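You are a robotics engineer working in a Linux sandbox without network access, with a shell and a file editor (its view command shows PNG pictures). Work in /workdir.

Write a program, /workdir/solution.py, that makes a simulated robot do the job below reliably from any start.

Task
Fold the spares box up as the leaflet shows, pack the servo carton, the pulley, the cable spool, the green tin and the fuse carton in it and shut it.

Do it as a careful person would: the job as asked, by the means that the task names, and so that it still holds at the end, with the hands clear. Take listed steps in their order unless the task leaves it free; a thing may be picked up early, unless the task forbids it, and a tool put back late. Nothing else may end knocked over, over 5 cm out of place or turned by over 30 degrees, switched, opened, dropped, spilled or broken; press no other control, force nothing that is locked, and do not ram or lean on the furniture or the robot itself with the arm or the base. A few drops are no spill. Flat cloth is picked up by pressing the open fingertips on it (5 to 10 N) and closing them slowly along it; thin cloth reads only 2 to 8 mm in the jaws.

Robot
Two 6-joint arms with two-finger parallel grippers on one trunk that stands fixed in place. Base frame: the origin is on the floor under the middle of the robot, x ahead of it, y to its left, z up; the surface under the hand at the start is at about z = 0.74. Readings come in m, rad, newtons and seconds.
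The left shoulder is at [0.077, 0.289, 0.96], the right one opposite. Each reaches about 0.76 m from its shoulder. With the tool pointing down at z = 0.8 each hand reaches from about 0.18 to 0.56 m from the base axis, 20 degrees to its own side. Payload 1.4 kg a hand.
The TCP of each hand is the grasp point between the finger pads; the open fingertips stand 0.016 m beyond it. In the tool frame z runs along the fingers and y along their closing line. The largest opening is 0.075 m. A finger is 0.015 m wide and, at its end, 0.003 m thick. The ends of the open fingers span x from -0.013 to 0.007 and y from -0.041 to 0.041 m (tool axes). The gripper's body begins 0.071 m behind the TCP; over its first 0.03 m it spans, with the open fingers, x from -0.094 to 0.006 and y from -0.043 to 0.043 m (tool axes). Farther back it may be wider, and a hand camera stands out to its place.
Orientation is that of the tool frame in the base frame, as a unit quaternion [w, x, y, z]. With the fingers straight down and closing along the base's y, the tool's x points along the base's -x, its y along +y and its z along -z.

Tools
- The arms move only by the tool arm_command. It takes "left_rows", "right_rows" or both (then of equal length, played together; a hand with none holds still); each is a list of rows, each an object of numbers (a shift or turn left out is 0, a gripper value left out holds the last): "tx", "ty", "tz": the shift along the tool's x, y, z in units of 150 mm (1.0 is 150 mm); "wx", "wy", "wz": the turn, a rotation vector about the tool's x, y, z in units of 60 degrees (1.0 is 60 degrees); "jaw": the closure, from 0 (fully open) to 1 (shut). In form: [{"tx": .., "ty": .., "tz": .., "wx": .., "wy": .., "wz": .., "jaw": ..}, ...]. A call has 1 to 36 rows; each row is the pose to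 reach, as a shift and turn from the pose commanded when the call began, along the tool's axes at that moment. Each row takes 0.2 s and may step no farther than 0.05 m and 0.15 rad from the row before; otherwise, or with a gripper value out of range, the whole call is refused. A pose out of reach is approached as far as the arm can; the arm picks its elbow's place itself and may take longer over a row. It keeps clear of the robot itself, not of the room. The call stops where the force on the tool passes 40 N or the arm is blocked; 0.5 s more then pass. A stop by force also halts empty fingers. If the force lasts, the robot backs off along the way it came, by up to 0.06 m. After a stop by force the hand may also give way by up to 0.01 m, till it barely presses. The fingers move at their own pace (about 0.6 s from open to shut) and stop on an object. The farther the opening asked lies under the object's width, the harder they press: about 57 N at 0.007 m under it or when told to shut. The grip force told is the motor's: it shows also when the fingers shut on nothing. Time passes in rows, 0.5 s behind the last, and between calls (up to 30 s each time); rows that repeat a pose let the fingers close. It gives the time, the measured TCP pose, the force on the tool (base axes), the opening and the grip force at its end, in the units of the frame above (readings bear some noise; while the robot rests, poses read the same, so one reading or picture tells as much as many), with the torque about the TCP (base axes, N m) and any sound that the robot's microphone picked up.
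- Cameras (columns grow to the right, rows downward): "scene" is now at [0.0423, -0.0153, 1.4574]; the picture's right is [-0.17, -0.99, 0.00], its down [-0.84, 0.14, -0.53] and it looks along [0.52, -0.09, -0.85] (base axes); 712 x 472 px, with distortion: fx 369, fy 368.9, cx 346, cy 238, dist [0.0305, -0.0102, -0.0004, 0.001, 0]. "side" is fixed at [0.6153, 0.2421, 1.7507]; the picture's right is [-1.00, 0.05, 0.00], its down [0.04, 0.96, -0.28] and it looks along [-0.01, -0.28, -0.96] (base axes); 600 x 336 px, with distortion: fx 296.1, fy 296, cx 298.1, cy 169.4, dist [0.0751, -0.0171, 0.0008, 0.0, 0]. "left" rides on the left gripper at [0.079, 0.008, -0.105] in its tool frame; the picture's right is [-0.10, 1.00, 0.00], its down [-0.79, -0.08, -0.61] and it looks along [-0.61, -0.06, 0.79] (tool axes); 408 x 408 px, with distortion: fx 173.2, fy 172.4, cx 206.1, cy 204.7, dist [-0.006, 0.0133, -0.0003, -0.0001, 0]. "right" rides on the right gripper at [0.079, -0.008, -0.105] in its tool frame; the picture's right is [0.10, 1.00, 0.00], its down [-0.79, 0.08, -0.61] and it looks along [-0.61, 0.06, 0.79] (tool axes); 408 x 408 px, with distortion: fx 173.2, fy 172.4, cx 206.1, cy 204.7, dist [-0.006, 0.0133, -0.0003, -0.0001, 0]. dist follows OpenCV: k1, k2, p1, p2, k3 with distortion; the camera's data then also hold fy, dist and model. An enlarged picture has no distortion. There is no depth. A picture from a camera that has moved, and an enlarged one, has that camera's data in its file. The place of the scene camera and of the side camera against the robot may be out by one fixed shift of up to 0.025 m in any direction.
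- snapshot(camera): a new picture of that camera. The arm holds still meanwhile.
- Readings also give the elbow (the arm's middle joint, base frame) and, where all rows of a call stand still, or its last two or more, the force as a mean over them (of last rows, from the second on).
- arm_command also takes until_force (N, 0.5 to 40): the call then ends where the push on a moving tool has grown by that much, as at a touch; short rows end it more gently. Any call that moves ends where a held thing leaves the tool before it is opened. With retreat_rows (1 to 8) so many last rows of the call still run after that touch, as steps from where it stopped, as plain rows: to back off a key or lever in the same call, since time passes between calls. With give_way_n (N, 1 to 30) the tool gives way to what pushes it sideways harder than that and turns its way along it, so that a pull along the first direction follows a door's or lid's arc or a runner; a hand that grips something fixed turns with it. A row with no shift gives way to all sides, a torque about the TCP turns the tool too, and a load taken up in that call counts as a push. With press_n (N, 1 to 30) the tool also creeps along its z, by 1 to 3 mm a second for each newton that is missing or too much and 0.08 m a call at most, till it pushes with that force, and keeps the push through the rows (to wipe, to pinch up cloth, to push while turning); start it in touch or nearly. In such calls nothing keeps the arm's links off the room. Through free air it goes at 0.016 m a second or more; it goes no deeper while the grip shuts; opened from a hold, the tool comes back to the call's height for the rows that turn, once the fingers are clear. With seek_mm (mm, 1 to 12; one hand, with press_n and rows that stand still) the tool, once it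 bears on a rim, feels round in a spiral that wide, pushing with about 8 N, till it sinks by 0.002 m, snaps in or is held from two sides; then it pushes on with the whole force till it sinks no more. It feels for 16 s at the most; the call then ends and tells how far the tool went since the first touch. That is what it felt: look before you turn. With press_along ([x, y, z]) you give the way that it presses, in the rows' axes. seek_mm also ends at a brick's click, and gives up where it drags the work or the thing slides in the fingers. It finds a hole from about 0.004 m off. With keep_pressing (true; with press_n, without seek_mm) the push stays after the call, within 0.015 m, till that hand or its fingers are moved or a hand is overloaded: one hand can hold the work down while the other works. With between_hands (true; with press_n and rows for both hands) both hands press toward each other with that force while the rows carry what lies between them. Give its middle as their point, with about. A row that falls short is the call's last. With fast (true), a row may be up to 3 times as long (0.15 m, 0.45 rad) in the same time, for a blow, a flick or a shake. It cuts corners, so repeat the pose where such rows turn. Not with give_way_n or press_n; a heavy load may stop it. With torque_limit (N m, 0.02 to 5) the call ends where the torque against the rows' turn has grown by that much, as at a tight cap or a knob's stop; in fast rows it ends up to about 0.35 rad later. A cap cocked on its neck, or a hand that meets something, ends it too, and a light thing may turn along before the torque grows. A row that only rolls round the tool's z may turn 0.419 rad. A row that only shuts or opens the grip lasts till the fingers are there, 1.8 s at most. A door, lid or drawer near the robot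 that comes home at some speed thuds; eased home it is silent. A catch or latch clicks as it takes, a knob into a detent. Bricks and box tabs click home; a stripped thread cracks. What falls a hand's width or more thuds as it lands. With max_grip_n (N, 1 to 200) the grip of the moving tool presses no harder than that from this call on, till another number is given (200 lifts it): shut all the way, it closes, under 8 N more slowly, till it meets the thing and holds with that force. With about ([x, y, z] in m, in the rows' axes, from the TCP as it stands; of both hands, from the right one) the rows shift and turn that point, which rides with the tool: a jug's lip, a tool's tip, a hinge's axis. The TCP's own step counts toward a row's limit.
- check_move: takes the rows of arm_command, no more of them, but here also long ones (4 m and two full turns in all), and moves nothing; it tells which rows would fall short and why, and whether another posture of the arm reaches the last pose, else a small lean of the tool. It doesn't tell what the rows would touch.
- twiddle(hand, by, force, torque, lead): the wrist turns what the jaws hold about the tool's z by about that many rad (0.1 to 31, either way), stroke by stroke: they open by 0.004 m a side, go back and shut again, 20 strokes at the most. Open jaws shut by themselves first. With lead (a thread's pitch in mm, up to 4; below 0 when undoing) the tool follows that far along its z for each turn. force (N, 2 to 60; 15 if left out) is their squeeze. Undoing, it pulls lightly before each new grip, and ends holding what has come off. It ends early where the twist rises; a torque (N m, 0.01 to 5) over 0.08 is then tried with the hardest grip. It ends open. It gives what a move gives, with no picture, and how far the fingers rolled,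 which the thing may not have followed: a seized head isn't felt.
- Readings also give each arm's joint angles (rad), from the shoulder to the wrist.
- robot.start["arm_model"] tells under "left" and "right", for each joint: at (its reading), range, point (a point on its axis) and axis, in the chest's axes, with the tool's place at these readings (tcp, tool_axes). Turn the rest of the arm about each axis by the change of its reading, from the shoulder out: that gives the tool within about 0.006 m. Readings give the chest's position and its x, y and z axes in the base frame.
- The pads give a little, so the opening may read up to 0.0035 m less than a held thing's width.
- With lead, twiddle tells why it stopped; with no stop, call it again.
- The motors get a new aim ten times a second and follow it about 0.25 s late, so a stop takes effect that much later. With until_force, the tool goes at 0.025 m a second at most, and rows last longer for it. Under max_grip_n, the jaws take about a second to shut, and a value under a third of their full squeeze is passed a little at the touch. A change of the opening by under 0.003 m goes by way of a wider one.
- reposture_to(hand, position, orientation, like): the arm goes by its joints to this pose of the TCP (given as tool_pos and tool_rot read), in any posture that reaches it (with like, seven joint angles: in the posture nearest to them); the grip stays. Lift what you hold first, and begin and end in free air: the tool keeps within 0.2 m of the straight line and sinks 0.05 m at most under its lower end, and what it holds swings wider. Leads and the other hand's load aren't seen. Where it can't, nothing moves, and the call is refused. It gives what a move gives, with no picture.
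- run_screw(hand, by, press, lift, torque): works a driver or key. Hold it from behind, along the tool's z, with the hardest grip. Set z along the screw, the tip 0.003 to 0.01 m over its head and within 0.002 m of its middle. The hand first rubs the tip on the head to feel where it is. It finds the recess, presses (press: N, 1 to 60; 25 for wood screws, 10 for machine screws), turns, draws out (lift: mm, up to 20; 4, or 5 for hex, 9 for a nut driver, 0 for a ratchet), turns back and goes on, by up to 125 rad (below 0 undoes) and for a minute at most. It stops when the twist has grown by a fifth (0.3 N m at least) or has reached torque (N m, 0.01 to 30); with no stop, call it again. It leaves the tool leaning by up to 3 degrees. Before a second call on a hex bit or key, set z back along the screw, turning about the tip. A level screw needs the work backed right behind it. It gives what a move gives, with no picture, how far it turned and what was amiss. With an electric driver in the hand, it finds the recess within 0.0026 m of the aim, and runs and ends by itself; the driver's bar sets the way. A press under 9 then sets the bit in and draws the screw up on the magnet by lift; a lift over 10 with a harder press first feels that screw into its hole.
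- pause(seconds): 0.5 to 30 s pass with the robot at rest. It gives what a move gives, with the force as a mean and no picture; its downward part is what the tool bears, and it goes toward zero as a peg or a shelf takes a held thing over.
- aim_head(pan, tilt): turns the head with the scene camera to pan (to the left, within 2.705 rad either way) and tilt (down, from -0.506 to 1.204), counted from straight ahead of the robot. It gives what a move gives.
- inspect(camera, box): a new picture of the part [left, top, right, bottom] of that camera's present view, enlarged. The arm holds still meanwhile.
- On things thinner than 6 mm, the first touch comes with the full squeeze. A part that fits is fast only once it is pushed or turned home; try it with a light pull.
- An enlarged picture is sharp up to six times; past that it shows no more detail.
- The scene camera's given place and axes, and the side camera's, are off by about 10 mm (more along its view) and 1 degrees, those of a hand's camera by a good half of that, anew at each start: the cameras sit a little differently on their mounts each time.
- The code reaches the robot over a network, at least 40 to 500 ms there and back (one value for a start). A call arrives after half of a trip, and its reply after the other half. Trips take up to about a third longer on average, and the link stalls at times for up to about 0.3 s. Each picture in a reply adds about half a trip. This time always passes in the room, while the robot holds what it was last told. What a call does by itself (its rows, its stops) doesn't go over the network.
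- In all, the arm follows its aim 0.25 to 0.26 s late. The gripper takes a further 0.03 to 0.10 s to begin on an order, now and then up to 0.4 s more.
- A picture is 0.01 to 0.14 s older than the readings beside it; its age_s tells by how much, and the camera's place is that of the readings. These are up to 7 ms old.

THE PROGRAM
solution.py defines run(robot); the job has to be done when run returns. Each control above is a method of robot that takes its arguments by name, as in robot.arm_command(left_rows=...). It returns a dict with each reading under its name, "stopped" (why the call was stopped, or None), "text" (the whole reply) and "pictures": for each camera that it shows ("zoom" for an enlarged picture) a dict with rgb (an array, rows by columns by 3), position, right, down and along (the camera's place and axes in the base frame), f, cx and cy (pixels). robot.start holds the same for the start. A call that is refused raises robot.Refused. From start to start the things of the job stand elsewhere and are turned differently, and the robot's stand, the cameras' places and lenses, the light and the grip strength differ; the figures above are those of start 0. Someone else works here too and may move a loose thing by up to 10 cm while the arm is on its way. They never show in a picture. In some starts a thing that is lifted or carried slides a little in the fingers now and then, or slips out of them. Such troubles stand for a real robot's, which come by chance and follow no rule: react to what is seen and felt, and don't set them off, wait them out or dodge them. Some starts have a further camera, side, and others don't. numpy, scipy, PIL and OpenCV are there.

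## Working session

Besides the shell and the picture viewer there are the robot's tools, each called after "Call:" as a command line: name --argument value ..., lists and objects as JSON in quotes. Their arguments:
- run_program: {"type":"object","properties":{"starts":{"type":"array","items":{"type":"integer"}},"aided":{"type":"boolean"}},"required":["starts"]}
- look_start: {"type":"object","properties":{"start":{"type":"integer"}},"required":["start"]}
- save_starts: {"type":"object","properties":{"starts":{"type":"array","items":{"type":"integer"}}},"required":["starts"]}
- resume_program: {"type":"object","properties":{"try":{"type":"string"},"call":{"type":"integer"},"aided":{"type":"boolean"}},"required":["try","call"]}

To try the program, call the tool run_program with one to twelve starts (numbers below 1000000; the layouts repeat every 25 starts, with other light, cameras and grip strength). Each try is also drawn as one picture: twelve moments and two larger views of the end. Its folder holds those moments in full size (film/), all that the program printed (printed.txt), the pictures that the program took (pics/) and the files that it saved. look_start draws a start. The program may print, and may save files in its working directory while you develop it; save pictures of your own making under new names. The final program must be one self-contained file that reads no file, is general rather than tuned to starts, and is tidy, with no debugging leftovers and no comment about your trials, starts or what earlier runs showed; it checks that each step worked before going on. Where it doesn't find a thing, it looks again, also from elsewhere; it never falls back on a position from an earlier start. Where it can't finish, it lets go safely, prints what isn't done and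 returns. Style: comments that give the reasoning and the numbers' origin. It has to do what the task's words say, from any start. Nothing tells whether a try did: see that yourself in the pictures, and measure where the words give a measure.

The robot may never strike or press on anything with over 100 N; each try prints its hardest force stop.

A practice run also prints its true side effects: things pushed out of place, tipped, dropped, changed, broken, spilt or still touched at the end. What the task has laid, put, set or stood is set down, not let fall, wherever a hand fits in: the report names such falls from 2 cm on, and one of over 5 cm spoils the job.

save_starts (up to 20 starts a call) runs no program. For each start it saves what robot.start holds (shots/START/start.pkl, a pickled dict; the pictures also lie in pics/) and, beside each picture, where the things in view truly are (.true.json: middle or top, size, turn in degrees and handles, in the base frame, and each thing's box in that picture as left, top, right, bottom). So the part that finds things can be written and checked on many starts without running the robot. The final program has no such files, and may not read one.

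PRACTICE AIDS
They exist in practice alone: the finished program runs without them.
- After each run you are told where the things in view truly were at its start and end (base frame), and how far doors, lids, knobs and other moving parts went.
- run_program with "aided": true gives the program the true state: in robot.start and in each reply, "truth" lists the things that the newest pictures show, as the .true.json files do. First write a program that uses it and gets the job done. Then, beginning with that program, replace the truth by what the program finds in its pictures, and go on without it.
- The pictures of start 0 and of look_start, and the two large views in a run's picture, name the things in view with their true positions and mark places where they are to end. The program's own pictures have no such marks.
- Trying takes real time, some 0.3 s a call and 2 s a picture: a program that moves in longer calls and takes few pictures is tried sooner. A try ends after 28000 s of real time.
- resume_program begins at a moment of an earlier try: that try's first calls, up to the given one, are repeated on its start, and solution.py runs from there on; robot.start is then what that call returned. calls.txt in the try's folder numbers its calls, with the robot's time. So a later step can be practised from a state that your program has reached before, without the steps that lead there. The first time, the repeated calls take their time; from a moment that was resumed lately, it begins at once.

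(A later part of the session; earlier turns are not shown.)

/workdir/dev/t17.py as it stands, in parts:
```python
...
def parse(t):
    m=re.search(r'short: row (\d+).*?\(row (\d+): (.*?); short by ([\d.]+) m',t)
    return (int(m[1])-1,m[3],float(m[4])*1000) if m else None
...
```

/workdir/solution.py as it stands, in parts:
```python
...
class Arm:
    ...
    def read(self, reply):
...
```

```bash
cd /workdir/dev; cat p7_job.py
```

```text
# ---------------------------------------------------------------- the job

# A step that scores this much is done where the box stands.
EASY = 14.0
# How often one move may fail before the job is given up.
PATIENCE = 7
# The moves in the leaflet's order; those of one group may go in any order.
FOLDS = (SIDES, EARS, ['top'], ['front'], ['back'], TUCKS)
PACKING = (['things'], THINGS, ['count'], ['tray'], ['lid'])
# The wings have to go in by themselves, which takes a rest of 86 degrees; the flap is to stay springy.
TUCKED = {'left wing': 86, 'right wing': 86, 'flap': 47}
# What the moves are called that aren't named after a panel or a thing.
CHORES = {'floor': 'standing the box level', 'things': 'finding the things', 'count': 'counting the things', 'tray': 'putting the tray back'}


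class Job:
    def __init__(self, rig):
        self.rig, self.angles = rig, {}
        self.box = self.room = self.scene = None
        self.done, self.failures, self.move, self.rolled = set(), {}, None, False
        # Where the things were last seen, and where those that are packed stand in the box.
        self.things, self.packed = {}, {}
        # The tray's pose now and at the start, and whether it has been drawn from there.
        self.tray, self.home, self.drawn = None, None, False

    # ------------------------------------------------------------ looking

    def look_round(self):
        """Finds the blank, calibrates the arms and the scene camera on it, and maps the room."""
        rig, starts = self.rig, {hand: [Key(arm.at, 75)] for hand, arm in self.rig.arms.items()}
        for pan, tilt in ((0.0, 1.0), (-0.15, 0.92), (0.15, 1.05), (0.0, 0.85)):
            rig.take(rig.robot.aim_head(pan=pan, tilt=tilt))
            # The arms hide parts of the table, so it is seen with them in two places.
            pictures = [rig.picture('scene')]
            rig.play({hand: [Key(parked(hand), 75)] for hand in SIDE}, step=40, hold=1)
            for _ in range(2):
                try:
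                    return self.survey(pictures)
                except Failed as failure:
                    why = failure
                    log('FAILED', why)
                    self.park()
            rig.play(starts, step=40, hold=1)
        raise why

    def survey(self, pictures):
        rig, camera = self.rig, pictures[0].told
        pictures.append(rig.picture('scene'))
        pictures[0].cast = pictures[-1].cast
        before = find_blank(pictures[-1], camera)
        if before is None:
            raise Failed('the blank is not in view')
        box = camera @ inverse(before.camera)
        box = on_table(*box[:2, 3], yaw_of(box))
        # Till the camera is calibrated, things may stand 35 mm from where they seem to.
        self.room = Room(pictures, camera, box, doubt=35)
        self.box = calibrate(rig, self.room, box, pictures)
        pictures.append(rig.picture('scene'))
        after = fit_box(pictures[-1], before.camera, spread(25, 1.5), widest=5)
        corners = [pictures[-1].flat(apply(inverse(fit.camera), RIM[::100])) for fit in (before, after)]
        if after.share < 0.7 or np.abs(corners[0] - corners[1]).max() > 2.5:
            raise Failed('the blank was moved meanwhile')
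        self.scene = self.box @ after.camera
        self.room = Room(pictures, self.scene, self.box)
        self.tray = self.home = self.room.tray

    def fit(self, hand, doubt, guesses=({},)):
        """Lays the model over what a hand camera sees, from the best of these guesses at the creases in doubt."""
        camera, picture = self.rig[hand].camera, self.rig.picture(hand)
        doubt = {**{k: 6.0 for k, a in self.angles.items() if a and a != 90}, **doubt}
        # The things' colours would be taken for those of card and table.
        for name, T in self.packed.items():
            picture.hide(apply(inverse(camera) @ self.box @ T, THINGS[name].corners(CARD)))
        if self.rig[hand].load is not None:
            picture.hide(apply(inverse(camera) @ self.rig[hand].at, self.rig[hand].load))

        def best_fit(box):
            guess = inverse(box) @ camera
            cov = level_play(guess, 8, 3) + spread(1.0, 0.4)
            return max((fit_box(picture, guess, cov, {**self.angles, **more}, doubt, widest=14) for more in guesses), key=lambda fit: fit.count)

        fit = best_fit(self.box)
        if fit.share < 0.75:
            box = search_box(picture, camera, {**self.angles, **guesses[0]}, self.box)
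            fit = max(fit, fit if box is None else best_fit(box), key=lambda fit: fit.count)
        log('   fit', hand, fit.count, round(fit.share, 2), *[f"{''.join(w[0] for w in k.split())}{fit.angles[k]:.0f}({fit.doubt[k]:.0f})" for k in doubt if fit.doubt[k] < 0.8 * doubt[k]])
        return fit

    def refresh(self, hand, doubt=None, guesses=({},)):
        """Measures the box's place, and the creases in doubt, from the hand camera as it stands."""
        arm, key, fit = self.rig[hand], self.rig[hand].key, self.fit(hand, doubt or {}, guesses)
        # From close by, little of the outline may stand out against the table; from higher up there is more.
        if not fit.good:
            self.rise(hand, arm.at[2, 3] - TABLE_Z + 90)
            fit = self.fit(hand, doubt or {}, guesses)
            if not fit.good:
                raise Failed('the box does not look as it should')
        # Keep the spot under the fingers exact when the pose is laid flat on the table.
        seen = arm.camera @ inverse(fit.camera)
        spot = apply(inverse(seen), [*arm.at[:2, 3], TABLE_Z])
        self.box = on_table(*(arm.at[:3, 3] - rot(UP, yaw_of(seen)) @ spot)[:2], yaw_of(seen))
        log('   box', self.box[:2, 3], round(yaw_of(self.box), 1))
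        if arm.key is not key:
            self.rig.move(hand, key, hold=1)
        return fit

    def view(self, spot, distance, sights=(-UP,)):
        """Brings a hand camera to look at a spot (in the box frame); returns that hand."""
        ways = Ways(viewpoints(np.asarray(spot, float), distance, np.array(sights)), box_points(self.angles, also=self.shapes()))
        choice = choose(self.rig, self.room, self.box, ways)
        if choice is None:
            raise Failed('no hand can get a view there')
        self.park(other(choice.hand))
        self.go(choice.hand, choice.way.keys[0].within(self.box))
        return choice.hand

    def shapes(self):
        """The shapes that the box may spring or fall into at this stage, its last known one first."""
        if 'lid' in self.angles:
            shapes = [{'back': back, 'lid': lid} for back, lid in ((33, 0), (50, 25), (53, 50), (70, 70), (85, 85), (88, 92))]
        elif 'back' in self.angles:
            shapes = [{'floor': floor, 'back': back} for floor, back in ((33, 0), (42, 0), (0, 33), (15, 18), (0, 15), (0, 0))]
        elif 'top' in self.angles and 'front' not in self.done:
            bends = ((0, 25, 0), (15, 28, 0), (38, 28, 0)) + ((52, 45, 8), (52, 52, 45), (52, 48, 63), (89, 76, 104)) * self.rolled
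            shapes = [dict(zip(('front', 'top', 'inner'), bend)) for bend in bends]
        else:
            shapes = []
        return [{**self.angles, **shape} for shape in [{}, *shapes]]

    def relocate(self):
        """Finds the box with the scene camera, and measures it anew from above."""
        picture = self.rig.picture('scene')
        for near in (self.box, None):
            found = []
            for shape in self.shapes():
                box = search_box(picture, self.scene, shape, near)
                if box is not None:
                    guess = inverse(box) @ self.scene
                    found.append((fit_box(picture, guess, level_play(guess, 8, 3) + spread(1.0, 0.2), shape, widest=5).count, box, shape))
            if found:
                _, self.box, self.angles = max(found, key=lambda match: match[0])
                try:
                    return self.measure(self.view([0, 50, 0], 330))
                except Failed:
                    self.park()
        raise Failed('the box cannot be found')

    def measure(self, hand):
        """Measures every crease that is free to move and can be made out."""
        self.measure_shape(hand)
        doubt = {name: 15.0 for name, angle in self.angles.items() if angle != 90 and name in (*SIDES, *EARS, *TUCKS)}
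        fit = self.refresh(hand, doubt)
        self.angles.update({name: max(0.0, fit.angles[name]) for name in doubt if fit.doubt[name] < 4})
        # What has been knocked flat again is folded anew, so long as the box is empty and may be tipped.
        if not self.packed:
            self.done -= {name for name, least in TUCKED.items() if self.angles.get(name, 0) < least - 12}

    def measure_shape(self, hand):
        """Finds out which of its possible shapes the box is in."""
        shapes = self.shapes()
        names = [name for name in ('front', 'top', 'inner', 'floor', 'back', 'lid') if len({shape.get(name) for shape in shapes}) > 1]
        fit = self.refresh(hand, dict.fromkeys(names, 10), shapes)
        self.angles.update({name: max(0.0, fit.angles.get(name, 0)) for name in names})
        if 'floor' in names:
            # Either the floor stands tipped or the lid is in the air.
            bend = max(fit.angles['floor'] + fit.angles['back'], 0)
            self.angles.update({'floor': bend, 'back': 0} if self.angles['floor'] > 20 else {'floor': 0, 'back': bend})

    # ------------------------------------------------------------ getting about

    def go(self, hand, key):
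        walls, back = box_points(self.angles), inverse(np.eye(4) if self.box is None else self.box)
        travel(self.rig, self.room, hand, key, lambda points: walls.query(apply(back, points))[0])

    def park(self, *hands):
        for hand in hands or SIDE:
            if np.abs(gap(self.rig[hand].key.T, parked(hand))[:3]).max() > 10:
                self.go(hand, Key(parked(hand)))

    def rise(self, hand, height):
        """Lifts a hand to this height over the table. An arm at full stretch can do so only if it draws in as well."""
        arm = self.rig[hand]
        inwards, lift = unit((shoulder(hand) - arm.at[:3, 3]) * [1, 1, 0]), TABLE_Z + height - arm.at[2, 3]
        ends = [pose(inwards * mm + UP * lift * part) @ arm.at for part in (1, 0.6, 0.3) for mm in range(0, 61, 10)]
        if lift > 5:
            self.rig.move(hand, max(ends, key=lambda T: min(0.03, arm.model.slack(arm.model.joints_for(T)))), step=12, hold=1)

    def clear(self):
        """Lets go of whatever the hands touch, lifts them off the work and parks them."""
        for hand, arm in self.rig.arms.items():
            if arm.load is not None:
                self.put_aside(hand)
            arm.trim, low = np.zeros(6), arm.at[2, 3] < TABLE_Z + 110
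            self.rig.move(hand, *[Key(arm.at, min(75.0, arm.width + 25 * low) if arm.width > 1 else 0)] * 3)
            # The lid reaches up to 140 mm when it lifts off the table.
            self.rise(hand, 150 if 'back' in self.angles else 110)
            if arm.adrift:
                self.rig.jump(hand, arm.key.T)
        self.park()

    def take_hold(self, hand, key, grip=200):
        """Comes down to a key in the box frame, and either grips the wall there or presses on the card."""
        rig, key = self.rig, key.within(self.box)
        rig.move(hand, key.raised(40), key.raised(8), key.raised(0), step=14)
        if key.jaw == ASTRIDE:
            rig.grip(hand, 0, 5, max_grip_n=grip)
        # In some postures the joints' friction reads as 20 N and trips the force stop; a lighter press has to do then.
        for part in (1, 0.75, 0.55):
            stopped = rig.move(hand, Key(key.T, 0 if key.jaw == ASTRIDE else key.jaw, key.load[:3] * part), step=14, hold=1)
            T(self, hand, 'holds')
            if not stopped:
                return
        raise Failed(f'the {hand} hand could not take hold of the box')

    def let_go(self, hand, jaw, rise=70):
        key = self.rig[hand].key.raised(0)
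        self.rig.move(hand, key, *[key.with_jaw(jaw)] * 3, key.raised(rise).with_jaw(jaw), hold=1)

    def look_again(self, hand, planned, doubt):
        fit = self.refresh(hand, doubt)
        if np.linalg.norm(apply(self.box, RIM[::100]) - apply(planned, RIM[::100]), axis=1).max() > 45:
            raise Failed('the box is not where it was')
        return fit

    def begin(self, choice, doubt=None):
        """Brings the hand over its work and looks at it, with the other one parked or holding the box."""
        hand, helper, planned = choice.hand, other(choice.hand), self.box
        if choice.helps:
            self.park(hand)
            self.go(helper, choice.helps[0].keys[0].within(self.box))
            self.look_again(helper, planned, doubt)
            self.take_hold(helper, choice.helps[0].keys[1])
        else:
            self.park(helper)
        self.go(hand, choice.way.keys[0].within(self.box))
        return self.look_again(hand, planned, doubt)

    def end(self, choice):
        self.let_go(other(choice.hand), choice.helps[0].keys[1].jaw)

    def slide(self, path):
        """Drags the box along these poses, taking a new grip where an arm's range ends."""
        rig = self.rig
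        while len(path) > 1:
            best, grips = None, slide_grips(self.angles, (0, -15, 15, -30, 30), (0, -30, 30))
            for hand, arm in rig.arms.items():
                margins = np.minimum.accumulate(grips.margins(arm.model, self.room, path))
                values = np.where(margins >= TIGHT, margins - grips.cost + 4 * np.arange(len(path))[:, None], -np.inf)
                values[0], values[-1] = -np.inf, values[-1] + 8
                end, way = np.unravel_index(values.argmax(), values.shape)
                if values[end, way] > (best.score if best else -np.inf):
                    best, last = Choice(values[end, way], hand, grips.ways[way]), end
            if best is None:
                raise Failed('no hand can slide the box on')
            hand, key = best.hand, best.way.keys[1]
            self.begin(best)
            self.take_hold(hand, key, 40)
            # The table's friction is 0.4 of the press.
            drag = -0.4 * key.load[2] * unit(path[last][:3, 3] - path[0][:3, 3] + 1e-6)
            if rig.move(hand, *[Key(box @ key.T, None, key.load[:3] + drag) for box in path[1:last + 1]], step=12, turn=4, hold=1):
                raise Failed('the box would not slide')
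            T(self, hand, f'slid {last}/{len(path) - 1}')
            self.box, path = path[last], path[last:]
            rig.move(hand, Key(rig[hand].at))
            self.let_go(hand, key.jaw)
            (self.measure_shape if self.angles.get('floor') else self.refresh)(hand)

    def pending(self):
        """The groups of moves that are left."""
        folds, packing = ([[name for name in group if name not in self.done] for group in stage] for stage in (FOLDS, PACKING))
        # Folding the wings and the flap may leave the floor tipped up.
< truncated lines 274-349 >
...ase(name, choice, 35.2 if name == 'flap' else 36.2, TUCKED[name], 0 if name == 'flap' else 165)
            self.rise(choice.hand, 150)
            self.measure_shape(choice.hand)
        elif name in EARS:
            self.ear(name, choice)
        elif name in THINGS:
            self.pack(name, choice)
        elif name == 'top':
            self.crease(name, choice, 50.4, 22)
        else:
            {'front': self.front, 'back': self.back, 'floor': self.lay_down, 'lid': self.shut}[name](choice)

    # ------------------------------------------------------------ folding

    def stroke(self, hand, s, length, rest, tilts):
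        """Lifts a flap from its rest by tilting the hand. Returns the hand's tilt, or None if it was stopped."""
        rig, arm, press = self.rig, self.rig[hand], s.press

        def span(tilt):
            rise = min(length, s.inset * sin(max(tilt, 0)) + length * sin(rest))
            return s.inset * cos(tilt) + max(1.5, math.sqrt(length ** 2 - rise ** 2))

        # The jaws take up their slack under a light press, since tips that slide under load trip the
        # force stop. The squeeze acts against the pinning tip's friction, about half of the press.
        reach, shove = span(0), press / 4 if rest < 15 else 0
        if (rig.move(hand, s.key(-3, 75, press=0, above=8), s.key(-3, 75, press=0, above=3), s.key(-3, 75, press=0),
                     *[s.key(-3, 75, press=6)] * 2, *[s.key(-3, reach, reach - 2, press=6)] * 4, s.key(-3, reach, reach - 2, press=press / 1.5),
                     *[s.key(-3, reach, reach - 2, shove=shove)] * 2, *[s.key(-3, reach, reach - 9, shove=shove)] * 2,
                     step=14, max_grip_n=0.46 * press + shove / 2)):
            T(self, hand, 'stopped')
            return None
        short = min(0.0, arm.width + 1.5 - span(0))
        stopped = rig.move(hand, *[s.key(t, span(t), span(t) + short - 9, shove=shove) for t in tilts])
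        T(self, hand, f'stroke {span(tilts[-1]):.0f}')
        return None if stopped else tilts[-1]

    def press_over(self, hand, s, bend):
        """Presses a standing flap over, with the inner tip far enough in for the flap's edge to pass."""
        rig = self.rig
        angles = np.linspace(90, bend, 6)
        if not rig.move(hand, s.key(0, 75, press=0, above=8), s.key(0, 75, press=0), *[s.key(0, 75, press=10)] * 2,
                        *[s.over(a, min(s.press, a / 7)) for a in angles], step=3, turn=4, hold=1, max_grip_n=20):
            rig.pause(SET)
        T(self, hand, f'over {bend:.0f}')
        rig.move(hand, s.over(120, 10), s.over(90, 8), s.key(10, 75, press=4), step=6)

    def crease(self, name, choice, length, least, bend=None):
        """Folds a flap that lies on the table till it rests at 'least' degrees or more.

        With a bend, it is stood up and then pressed over that far at least once; a bend of 0 only stands it up.
        """
        rig, hand, s = self.rig, choice.hand, choice.way.straddle
        creases = {name: 15, 'inner': 10} if name == 'top' else {name: 15}
        self.angles.setdefault(name, 0.0)
        up, closing = bend is not None, 22 if name == 'flap' else 34
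        fit, presses, best = self.begin(choice, creases), 0, 0
        for _ in range(14):
            self.angles.update({k: max(0.0, fit.angles[k]) for k in creases})
            rest = self.angles[name] + 0.87 * self.angles['inner'] if name == 'top' else self.angles[name]
            log('  rest', round(rest), changes(rig.reply))
            # Pressing it over again adds less each time, so the demand eases.
            if rest >= least - 2 * max(presses - 1, 0) and (presses or not bend):
                return
            if presses > 2 and rest < best + 1.5:
                break
            best = max(best, rest)
            if bend and rest > 50:
                s = s.moved(min(1.45 * length, 71 - length * cos(rest)), self.box)
                rig.move(hand, s.key(0, 75, press=0, above=55), s.key(0, 75, press=0, above=20))
                self.press_over(hand, s, bend)
                self.angles[name], presses = bend * KEPT, presses + 1
            else:
                s = s.moved(min(68.5 - length * cos(rest), 75 - length), self.box)
                rig.move(hand, s.key(0, 75, press=0, above=55), s.key(-3, 75, press=0, above=20))
                # While the flap is flat, only the pad's last 3 mm bear on it, so that stroke is short. The
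                # wall top shares its bend with the inner wall, and needs a long one to keep any of it.
                tilts = (0, 3, 6, 10, 14, 18) if rest < 6 else (2, 8, 13, 19, 25, 30)
                tilt = self.stroke(hand, s, length, rest, tilts if up else (*tilts, tilts[-1] / 2 + 18, 37)) or 0
                if not tilt:
                    s.press = 19.0
                self.angles[name] = min(rest + 15, 45) if up else self.angles[name] + 8
                # Under about 25 degrees of rest, closing the jaws only drags the box along.
                if up and tilt and rest > 22 and not rig.move(hand, s.closed(min(30, closing)), s.closed(closing), step=3, hold=2):
                    self.angles[name] = 60
                if tilt and (self.angles[name] == 60 or not up):
                    rig.pause(SET / 2)
                    T(self, hand, 'held')
                rig.move(hand, s.key(tilt, 75, press=8), s.key(tilt / 3, 75, press=0, above=3))
            rig.move(hand, *[s.key(0, 75, press=0, above=mm) for mm in (8, 15, 35, 70)], hold=1)
            if name in TUCKS:
                self.measure_shape(hand)
            fit = self.refresh(hand, creases, [{}, {name: rest}])
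        raise Failed(f'the {name} would not fold')

    def ear(self, name, choice):
        rig, hand, side = self.rig, choice.hand, PANELS[name][0]
        self.angles.setdefault(name, 0.0)
        self.angles[side] = min(self.begin(choice).angles[side], 89)
        keys = [key.within(self.box) for key in ear_keys(name, self.angles[side], choice.way.lean, choice.way.rolls, 10)[0]]
        stopped = rig.move(hand, keys[0].raised(50), *keys, hold=1)
        T(self, hand, 'bent')
        if stopped or rig[hand].lag > 18:
            raise Failed(f'the {name} jammed')
        rig.settle(hand, within=2.5)
        rig.pause(SET)
        T(self, hand, 'held')
        rig.move(hand, keys[9].raised(0), keys[8].raised(0), keys[8].raised(60), hold=1)
        self.end(choice)
        fit = self.refresh(hand, {name: 15}, [{name: angle} for angle in (88, 45, 0)])
        T(self, hand, 'left')
        # An ear that is well in hardly shows against the card behind it.
        self.angles[name] = fit.angles[name] if fit.doubt[name] < 5 else 88
        if self.angles[name] < 65:
            raise Failed(f'the {name} sprang back')

    def front(self, choice):
        """Raises the front wall, rolls its top and the inner wall over the ears, and gets the tabs into their slots."""
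        self.begin(choice)
        for _ in range(3):
            if self.angles.get('front', 0) < 27:
                self.raise_front(choice.hand, choice.way.shape)
        if self.angles['front'] < 27:
            raise Failed('the front wall would not stay up')
        clicks = self.rig.clicks
        self.roll_front(choice.hand, choice.way.shape)
        locked = self.lock_front(choice, clicks + 2)
        if not locked:
            raise Failed('the tabs did not click home')
        self.angles.update(LEAVES['front'])

    def raise_front(self, hand, shape):
        rig, keys = self.rig, [key.within(self.box) for key in front_keys(RAISE, *shape)]
        rig.move(hand, keys[0].raised(50), keys[0], step=12, hold=1, max_grip_n=200)
        rig.settle(hand)
        if rig.move(hand, *keys[1:], step=6, hold=1):
            raise Failed('the front wall would not rise')
        T(self, hand, 'lift')
        rig.pause(SET / 2)
        start = front_keys(ROLL, *shape)[0].within(self.box)
        rig.move(hand, *[key.raised(0).with_jaw(30) for key in keys[-2:3:-1]], keys[4].raised(50).with_jaw(30), start.raised(40), hold=1)
        self.measure_shape(hand)
        T(self, hand, 'lifted')

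    def astride(self, shape, z, opening, press=0.0):
        return front_keys([(-71 + opening / 2, z, 0, -press, 0, opening)], *shape)[0].within(self.box)

    def roll_front(self, hand, shape):
        """Ends with the doubled wall between the fingers, near its foot."""
        rig, arm = self.rig, self.rig[hand]
        keys = [key.within(self.box) for key in front_keys(roll_path(self.angles), *shape)]
        rig.move(hand, keys[0].raised(40), keys[0], step=12, hold=1, max_grip_n=200)
        rig.settle(hand)
        self.rolled = True
        for key in keys[1:-3]:
            if rig.move(hand, key, step=8, hold=1):
                raise Failed('the front wall would not roll')
            tab(self, hand, 'key')
        for _ in range(7):
            rig.move(hand, *keys[-3:-1], step=6, hold=1)
            height = arm.at[2, 3] - TABLE_Z
            tab(self, hand, 'down')
            # High up, a squeeze bends the inner wall down, so that the hand gets lower next time. Low down,
            # the tabs scrape over the floor, and they jam there unless the hand rises as it closes.
            rig.move(hand, self.astride(shape, min(height - 4, 38) if height > 25 else max(height + 8, 15), 10), step=3, hold=2)
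            tab(self, hand, 'closed')
            if height <= 25 and arm.width < 15:
                return
            rig.move(hand, keys[-3].raised(height - 31), step=6)
        raise Failed('the inner wall would not go down')

    def lock_front(self, choice, clicks):
        """Squeezes the doubled wall while the other hand presses on its top. Tells whether both tabs have clicked."""
        rig, hand, helper, shape = self.rig, choice.hand, other(choice.hand), choice.way.shape

        # A squeeze draws the tabs over their slots, but its friction keeps them from sinking; so it is eased in turns.
        def squeeze(*forces):
            for force in forces:
                rig.move(hand, self.astride(shape, 13, 10, 5).with_jaw(0 if force else 13), step=3, hold=6, max_grip_n=force or 200)
                tab(self, hand, f'SQUEEZE {force}')

        squeeze(0, 20)
        self.end(choice)
        self.box = pose(self.box[:3, 1] * (self.box[:3, 1] @ (rig[hand].at - rig[hand].key.T)[:3, 3])) @ self.box
        self.go(helper, choice.helps[1].keys[0].within(self.box))
        # Only a press on the top's inner edge counts, and the two hands may disagree by some millimetres on where
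        # that is. The tabs click while the top still slopes by 10 degrees, so it is pressed twice in any case.
        for inwards in (0, 4, -3, 7):
            key = choice.helps[1].keys[1].within(self.box @ pose(inwards * EY))
            rig.move(helper, key.raised(12), hold=1)
            rig.settle(helper)
            rig.move(helper, key.raised(2), *[key.raised(0).towards(key, part) for part in (0.3, 0.6, 1)], step=4, hold=4)
            tab(self, helper, 'PRESSED')
            squeeze(0, 30, 0, 200, 0, 20)
            rig.move(helper, key.raised(0), key.raised(12), hold=1)
            if inwards and rig.clicks >= clicks:
                break
        rig.move(helper, key.raised(45), hold=1)
        above = Key(rig[hand].at).raised(TABLE_Z + 87 - rig[hand].at[2, 3])
        for jaw in (13, ASTRIDE):
            rig.grip(hand, jaw, 2, max_grip_n=200)
        rig.move(hand, above.with_jaw(ASTRIDE), hold=1)
        tab(self, hand, 'left')
        return rig.clicks >= clicks

    def tip(self, choice):
        """Takes the floor through some angles by a side wall. It may turn in the pinch; then it is put back."""
        rig, hand, G, turns = self.rig, choice.hand, choice.way.G, choice.way.turns
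        self.begin(choice)
        key = tipping(G, turns[0]).with_jaw(30).within(self.box)
        rig.move(hand, key.raised(50), key.raised(0), hold=1)
        rig.settle(hand, within=2.5)
        rig.grip(hand, 0, 6, max_grip_n=200)
        for start, deg in zip(turns, turns[1:]) if rig[hand].width > 1 else ():
            rig.move(hand, *[tipping(G, a).within(self.box) for a in np.linspace(start, deg, 9)[1:]], turn=5, hold=1)
            T(self, hand, f'tipped {deg}')
            self.angles.update({'floor': deg, 'back': 0})
            if deg == max(turns):
                rig.pause(SET)
            elif deg > start:
                fit = self.fit(hand, {'floor': 10}, [{'floor': deg * part} for part in (1, 0.6, 0.2)])
                if fit.angles['floor'] + 3 * fit.doubt['floor'] < deg - 8:
                    rig.move(hand, *[tipping(G, a).within(self.box) for a in np.linspace(deg, deg - fit.angles['floor'], 4)], turn=5)
                    break
        self.let_go(hand, 30)
        self.angles.setdefault('back', 0.0)
        self.measure_shape(hand)
        T(self, hand, 'left')

    def back(self, choice):
        """Bends the back wall's crease by tipping the floor up. It has to keep 26 degrees for a finger to get behind the lid."""
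        self.tip(choice)
        if self.angles['floor'] + self.angles['back'] < 26:
            raise Failed('the back wall would not stay bent')

    def lay_down(self, choice):
        self.tip(choice)
        if self.angles['floor']:
            raise Failed('the box would not stand level')

    def shut(self, choice):
        """Swings the lid over, tucks its flap in and presses it home, and then looks whether it stays."""
        rig, rear, front = self.rig, choice.hand, other(choice.hand)
        log('shut', ints(10 * choice.way.R[:, 1]), ints(10 * choice.way.R[:, 2]), ints(10 * choice.helps[0].R[:, 1]), ints(10 * choice.helps[0].R[:, 2]), {k: round(self.angles.get(k, 0)) for k in ('back', 'lid', 'flap')})
        self.angles.setdefault('lid', 0.0)
        # From behind the lid there is little to see, so only the front hand looks.
        self.park(front)
        self.go(rear, choice.way.keys[0].within(self.box))
        self.go(front, choice.helps[0].keys[0].within(self.box))
        fit = self.look_again(front, self.box, {'back': 10, 'lid': 5})
        back, lid = (max(0.0, fit.angles[name]) for name in ('back', 'lid'))
        hands = LidHands(rig, self.box, rear, choice.way.R, choice.helps[0].R)
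        hands.j = self
        if back + lid <= AJAR:
            # This is where it springs to if it is let go on the way.
            self.angles.update(back=53, lid=50)
            try:
                hands.swing(back, lid)
                hands.tuck(poise(lid))
            except Failed:
                hands.back_off()
                raise
        hands.press_home()
        self.angles.update(back=88, lid=92)
        # From the side, a lid that gapes by 2 degrees stands out against the table.
        self.measure_shape(self.view([0, -40, 40], 290, [rot(EY, deg) @ -UP for deg in (-42, 42)]))
        if self.angles['back'] + self.angles['lid'] < 175:
            raise Failed('the lid does not stay shut')
```

```bash
cd /workdir/dev; sed -n 268,352p p7_job.py; cat e3.py e2.py; cat mk.sh sm.sh lg.sh; ./mk.sh e3.py e2.py; python3 -c "import ast;ast.parse(open('/workdir/solution.py').read())"
```

```text
            (self.measure_shape if self.angles.get('floor') else self.refresh)(hand)

    def pending(self):
        """The groups of moves that are left."""
        folds, packing = ([[name for name in group if name not in self.done] for group in stage] for stage in (FOLDS, PACKING))
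        # Folding the wings and the flap may leave the floor tipped up.
        groups = folds + [['floor'] * bool(folds[-1] or self.angles.get('floor'))] + packing
        return [group for group in groups if group]

    def next_move(self):
        """The easiest of the next moves and how to do it; the box is slid to a better place first if that helps."""
        names, *later = self.pending()
        steps = {name: self.packing(name) if name in THINGS else plan_step(name, self.angles) for name in names}
        for name, step in steps.items():
            for ways in (step.ways, *step.helps):
                ways.shuffle(self.failures.get(name, 0))

        def easiest():
            choices = {name: step.choose(self.rig, self.room, self.box) for name, step in steps.items()}
            # The box fills up as it is packed, so there the hardest thing goes first.
            self.move = (min if names[0] in THINGS else max)(names, key=lambda name: choices[name].score if choices[name] else -np.inf)
            return choices[self.move]

        choice = easiest()
        # The flat blank has nothing to grip, so it is slid as little as may be.
        flat = all(self.angles.get(side, 0) <= 55 for side in SIDES)
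        if choice is None or choice.score < (3 if flat or self.move in THINGS else EASY):
            ahead, then = dict(self.angles), []
            for group in [] if flat else [names] + [group for group in later if group[0] in LEAVES][:2]:
                then += [plan_step(name, ahead) for name in group if group is not names]
                for done in group:
                    ahead.update(LEAVES.get(done, {}))
            slides = (Shifts if flat else Slides)(self.rig, self.room, self.box, self.angles, slide_grips(self.angles, (0, -30, 30), (0,)))
            path, scores = best_place(self.rig, self.room, slides, list(steps.values()), then, 0.1 if flat else 0.004)
            if path is not None and (choice is None or (scores.min() if self.move in THINGS else scores.max()) > choice.score + 2):
                self.slide(path)
                choice = easiest()
        if choice is None:
            raise Failed(f'no hand can get at the {self.move}')
        log('==', self.move, choice.hand, round(choice.score), 'cost', round(choice.way.cost, 1), [(round(w.cost, 1), w.keys[1].jaw) for w in choice.helps], 't', round(self.rig.reply['time_s']))
        return choice

    def work(self):
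        """Does all moves. After a failure the hands are cleared and the box is measured anew."""
        lost, chores = False, {'things': self.get_ready, 'count': self.count_things, 'tray': self.put_back_tray}
        while self.pending():
            try:
                if lost:
                    self.clear()
                    self.relocate()
                    lost = False
                self.move = self.pending()[0][0]
                if self.move in chores:
                    chores[self.move]()
                else:
                    self.do(self.next_move())
                self.done.add(self.move)
                if self.move in ('back', *TUCKS) and self.angles['floor'] and VARIANT() % 2: TEST_level(self)
                keep(self.move.replace(' ', '_'), self)
            except Failed as failure:
                self.failures[self.move], lost = self.failures.get(self.move, 0) + 1, True
                if self.move in THINGS:
                    self.done.discard('things')
                log('FAILED', failure, changes(self.rig.reply))
                if self.failures[self.move] > PATIENCE:
                    raise
                print(f'Trying again, since {failure}.')

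    def withdraw(self):
        """Leaves the place in order, however far the job has got."""
        for tidy in (self.clear, self.put_back_tray, self.clear) if self.room else ():
            try:
                tidy()
            except Exception as failure:
                print(f'While clearing up: {failure!r}.')

    def do(self, choice):
        name = self.move
        if name in SIDES:
            self.crease(name, choice, 45, 77.5, 145)
        elif name in TUCKS:
            self.crease(name, choice, 35.2 if name == 'flap' else 36.2, TUCKED[name], 0 if name == 'flap' else 165)
            self.rise(choice.hand, 150)
            self.measure_shape(choice.hand)
        elif name in EARS:
def peek(g,h):
    r=g.robot.inspect(camera=h,box=[90,90,330,310])
    if 'truth' in r: g.reply=dict(g.reply,truth=r['truth'])
LAST={}
def changes(r):
    T=truth_of(r);o=[]
    for n,t in T.items():
        if 'now' in t and abs(t['now']-LAST.get(n,0))>=2: LAST[n]=t['now'];o.append(f"{''.join(w[0] for w in n.split())}={t['now']:.0f}")
    if 'spares box' in T:
        b=T['spares box'];v=np.r_[np.array(b['centre'])*1000,b['yaw'],b['tilt']]
        if np.abs(v-LAST.get('box',0)).max()>=2: LAST['box']=v;o.append('box '+ints(v))
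    return ' '.join(o)
def ints(v): return '('+' '.join(f'{x:.0f}' for x in v)+')'
def T(j,h,tag):
    g=j.rig;a=g[h];I=inverse(j.box)
    log(CALLS[0],tag,'at'+ints(apply(I,a.at[:3,3])),'lag'+ints(I[:3,:3]@(a.key.T-a.at)[:3,3]),'w%.1f'%a.width,'F'+ints(I[:3,:3]@a.force),changes(g.reply),(g.reply['stopped'] or '')[:70])
def keep(name,j,**m):
    d={k:v for k,v in j.__dict__.items() if k not in('rig','room','more')}
    room={k:v for k,v in j.room.__dict__.items() if k not in('field','blocks','reserved')}
    save(name,j.rig,job=d,room=room,clicks=j.rig.clicks,**m)
def load_room(d):
    r=Room.__new__(Room);r.__dict__.update(d);r.height=np.where(r.height==30,-1,r.height)
    r.blocks=[loaded_tray(r.tray)] if r.tray is not None else []
    r.reserved=d.get('reserved',[]);r.raise_field();return r
def job(robot,run,start,name):
    g,m=load(robot,f'{run:03d}_start{start}',name);j=Job(g);j.__dict__.update(m['job']);j.room=load_room(m['room']);g.clicks=m['clicks'];j.more=m;return j,g
def resync(j):
    """after a replay: take the arms as they are"""
    g=j.rig;g.take(g.robot.start)
    for h,a in g.arms.items():
        a.sent=a.told;a.key=Key(a.at,a.width);a.trim=np.zeros(6);g.jump(h,pose(UP*max(0,830-a.at[2,3]))@a.at)
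    j.park();j.relocate();log('resync',{k:round(v) for k,v in j.angles.items()})
def guarded(f):
    def run(robot):
        try: f(robot)
        except Exception as e:
            import traceback;log('CRASH',''.join(l for l in traceback.format_exc().splitlines(True) if '~' not in l and '^' not in l)[-700:])
    return run
def where(j,name):
    t=truth_of(j.rig.reply)
    if name not in t or 'spares box' not in t: return '?'
    p=apply(inverse(true_box(j.rig.reply)),np.array(t[name]['centre'])*1000);return name+ints([*p,wrap(t[name]['yaw']-t['spares box']['yaw']),t[name].get('tilt',0)])
@guarded
def run(robot):
    j=Job(Rig(Counted(robot)))
    try:
        j.look_round();keep('cal',j)
        j.work()
        log('DONE')
    finally:
        log('miss',np.percentile(MISS,[50,90,99,100]))
        j.withdraw()
#!/bin/sh
cd /workdir/dev; cat p1_geom.py p2_box.py p3_rig.py p4_room.py p5_plan.py p4_cal.py p6_fold.py p6_lid.py p6_things.py p7_job.py p8_pack.py d0.py "$@" > ../solution.py; python3 -m py_compile ../solution.py
#!/bin/sh
# one line per try of a run
for d in /workdir/runs/$1_*; do echo "$(basename $d): $(grep '^==\|^FAILED\|^CRASH\|Failed\|Error\|^place\|^DONE' $d/log.txt | sed 's/^== //; s/ cost .* t / t/; s/) (.*/)/; s/left /L/; s/right /R/; s/ left / l/; s/ right / r/' | cut -c1-${2:-70} | tr '\n' '|')"; done
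#!/bin/sh
# lg.sh run_start [width] [from pattern]
cat /workdir/runs/$1/log.txt | grep -v '!! miss\|^   box\|^blank\|^  File\|^    [a-z]' | sed 's/  */ /g' | awk "/${3:-.}/{p=1} p" | cut -c1-${2:-170}
```

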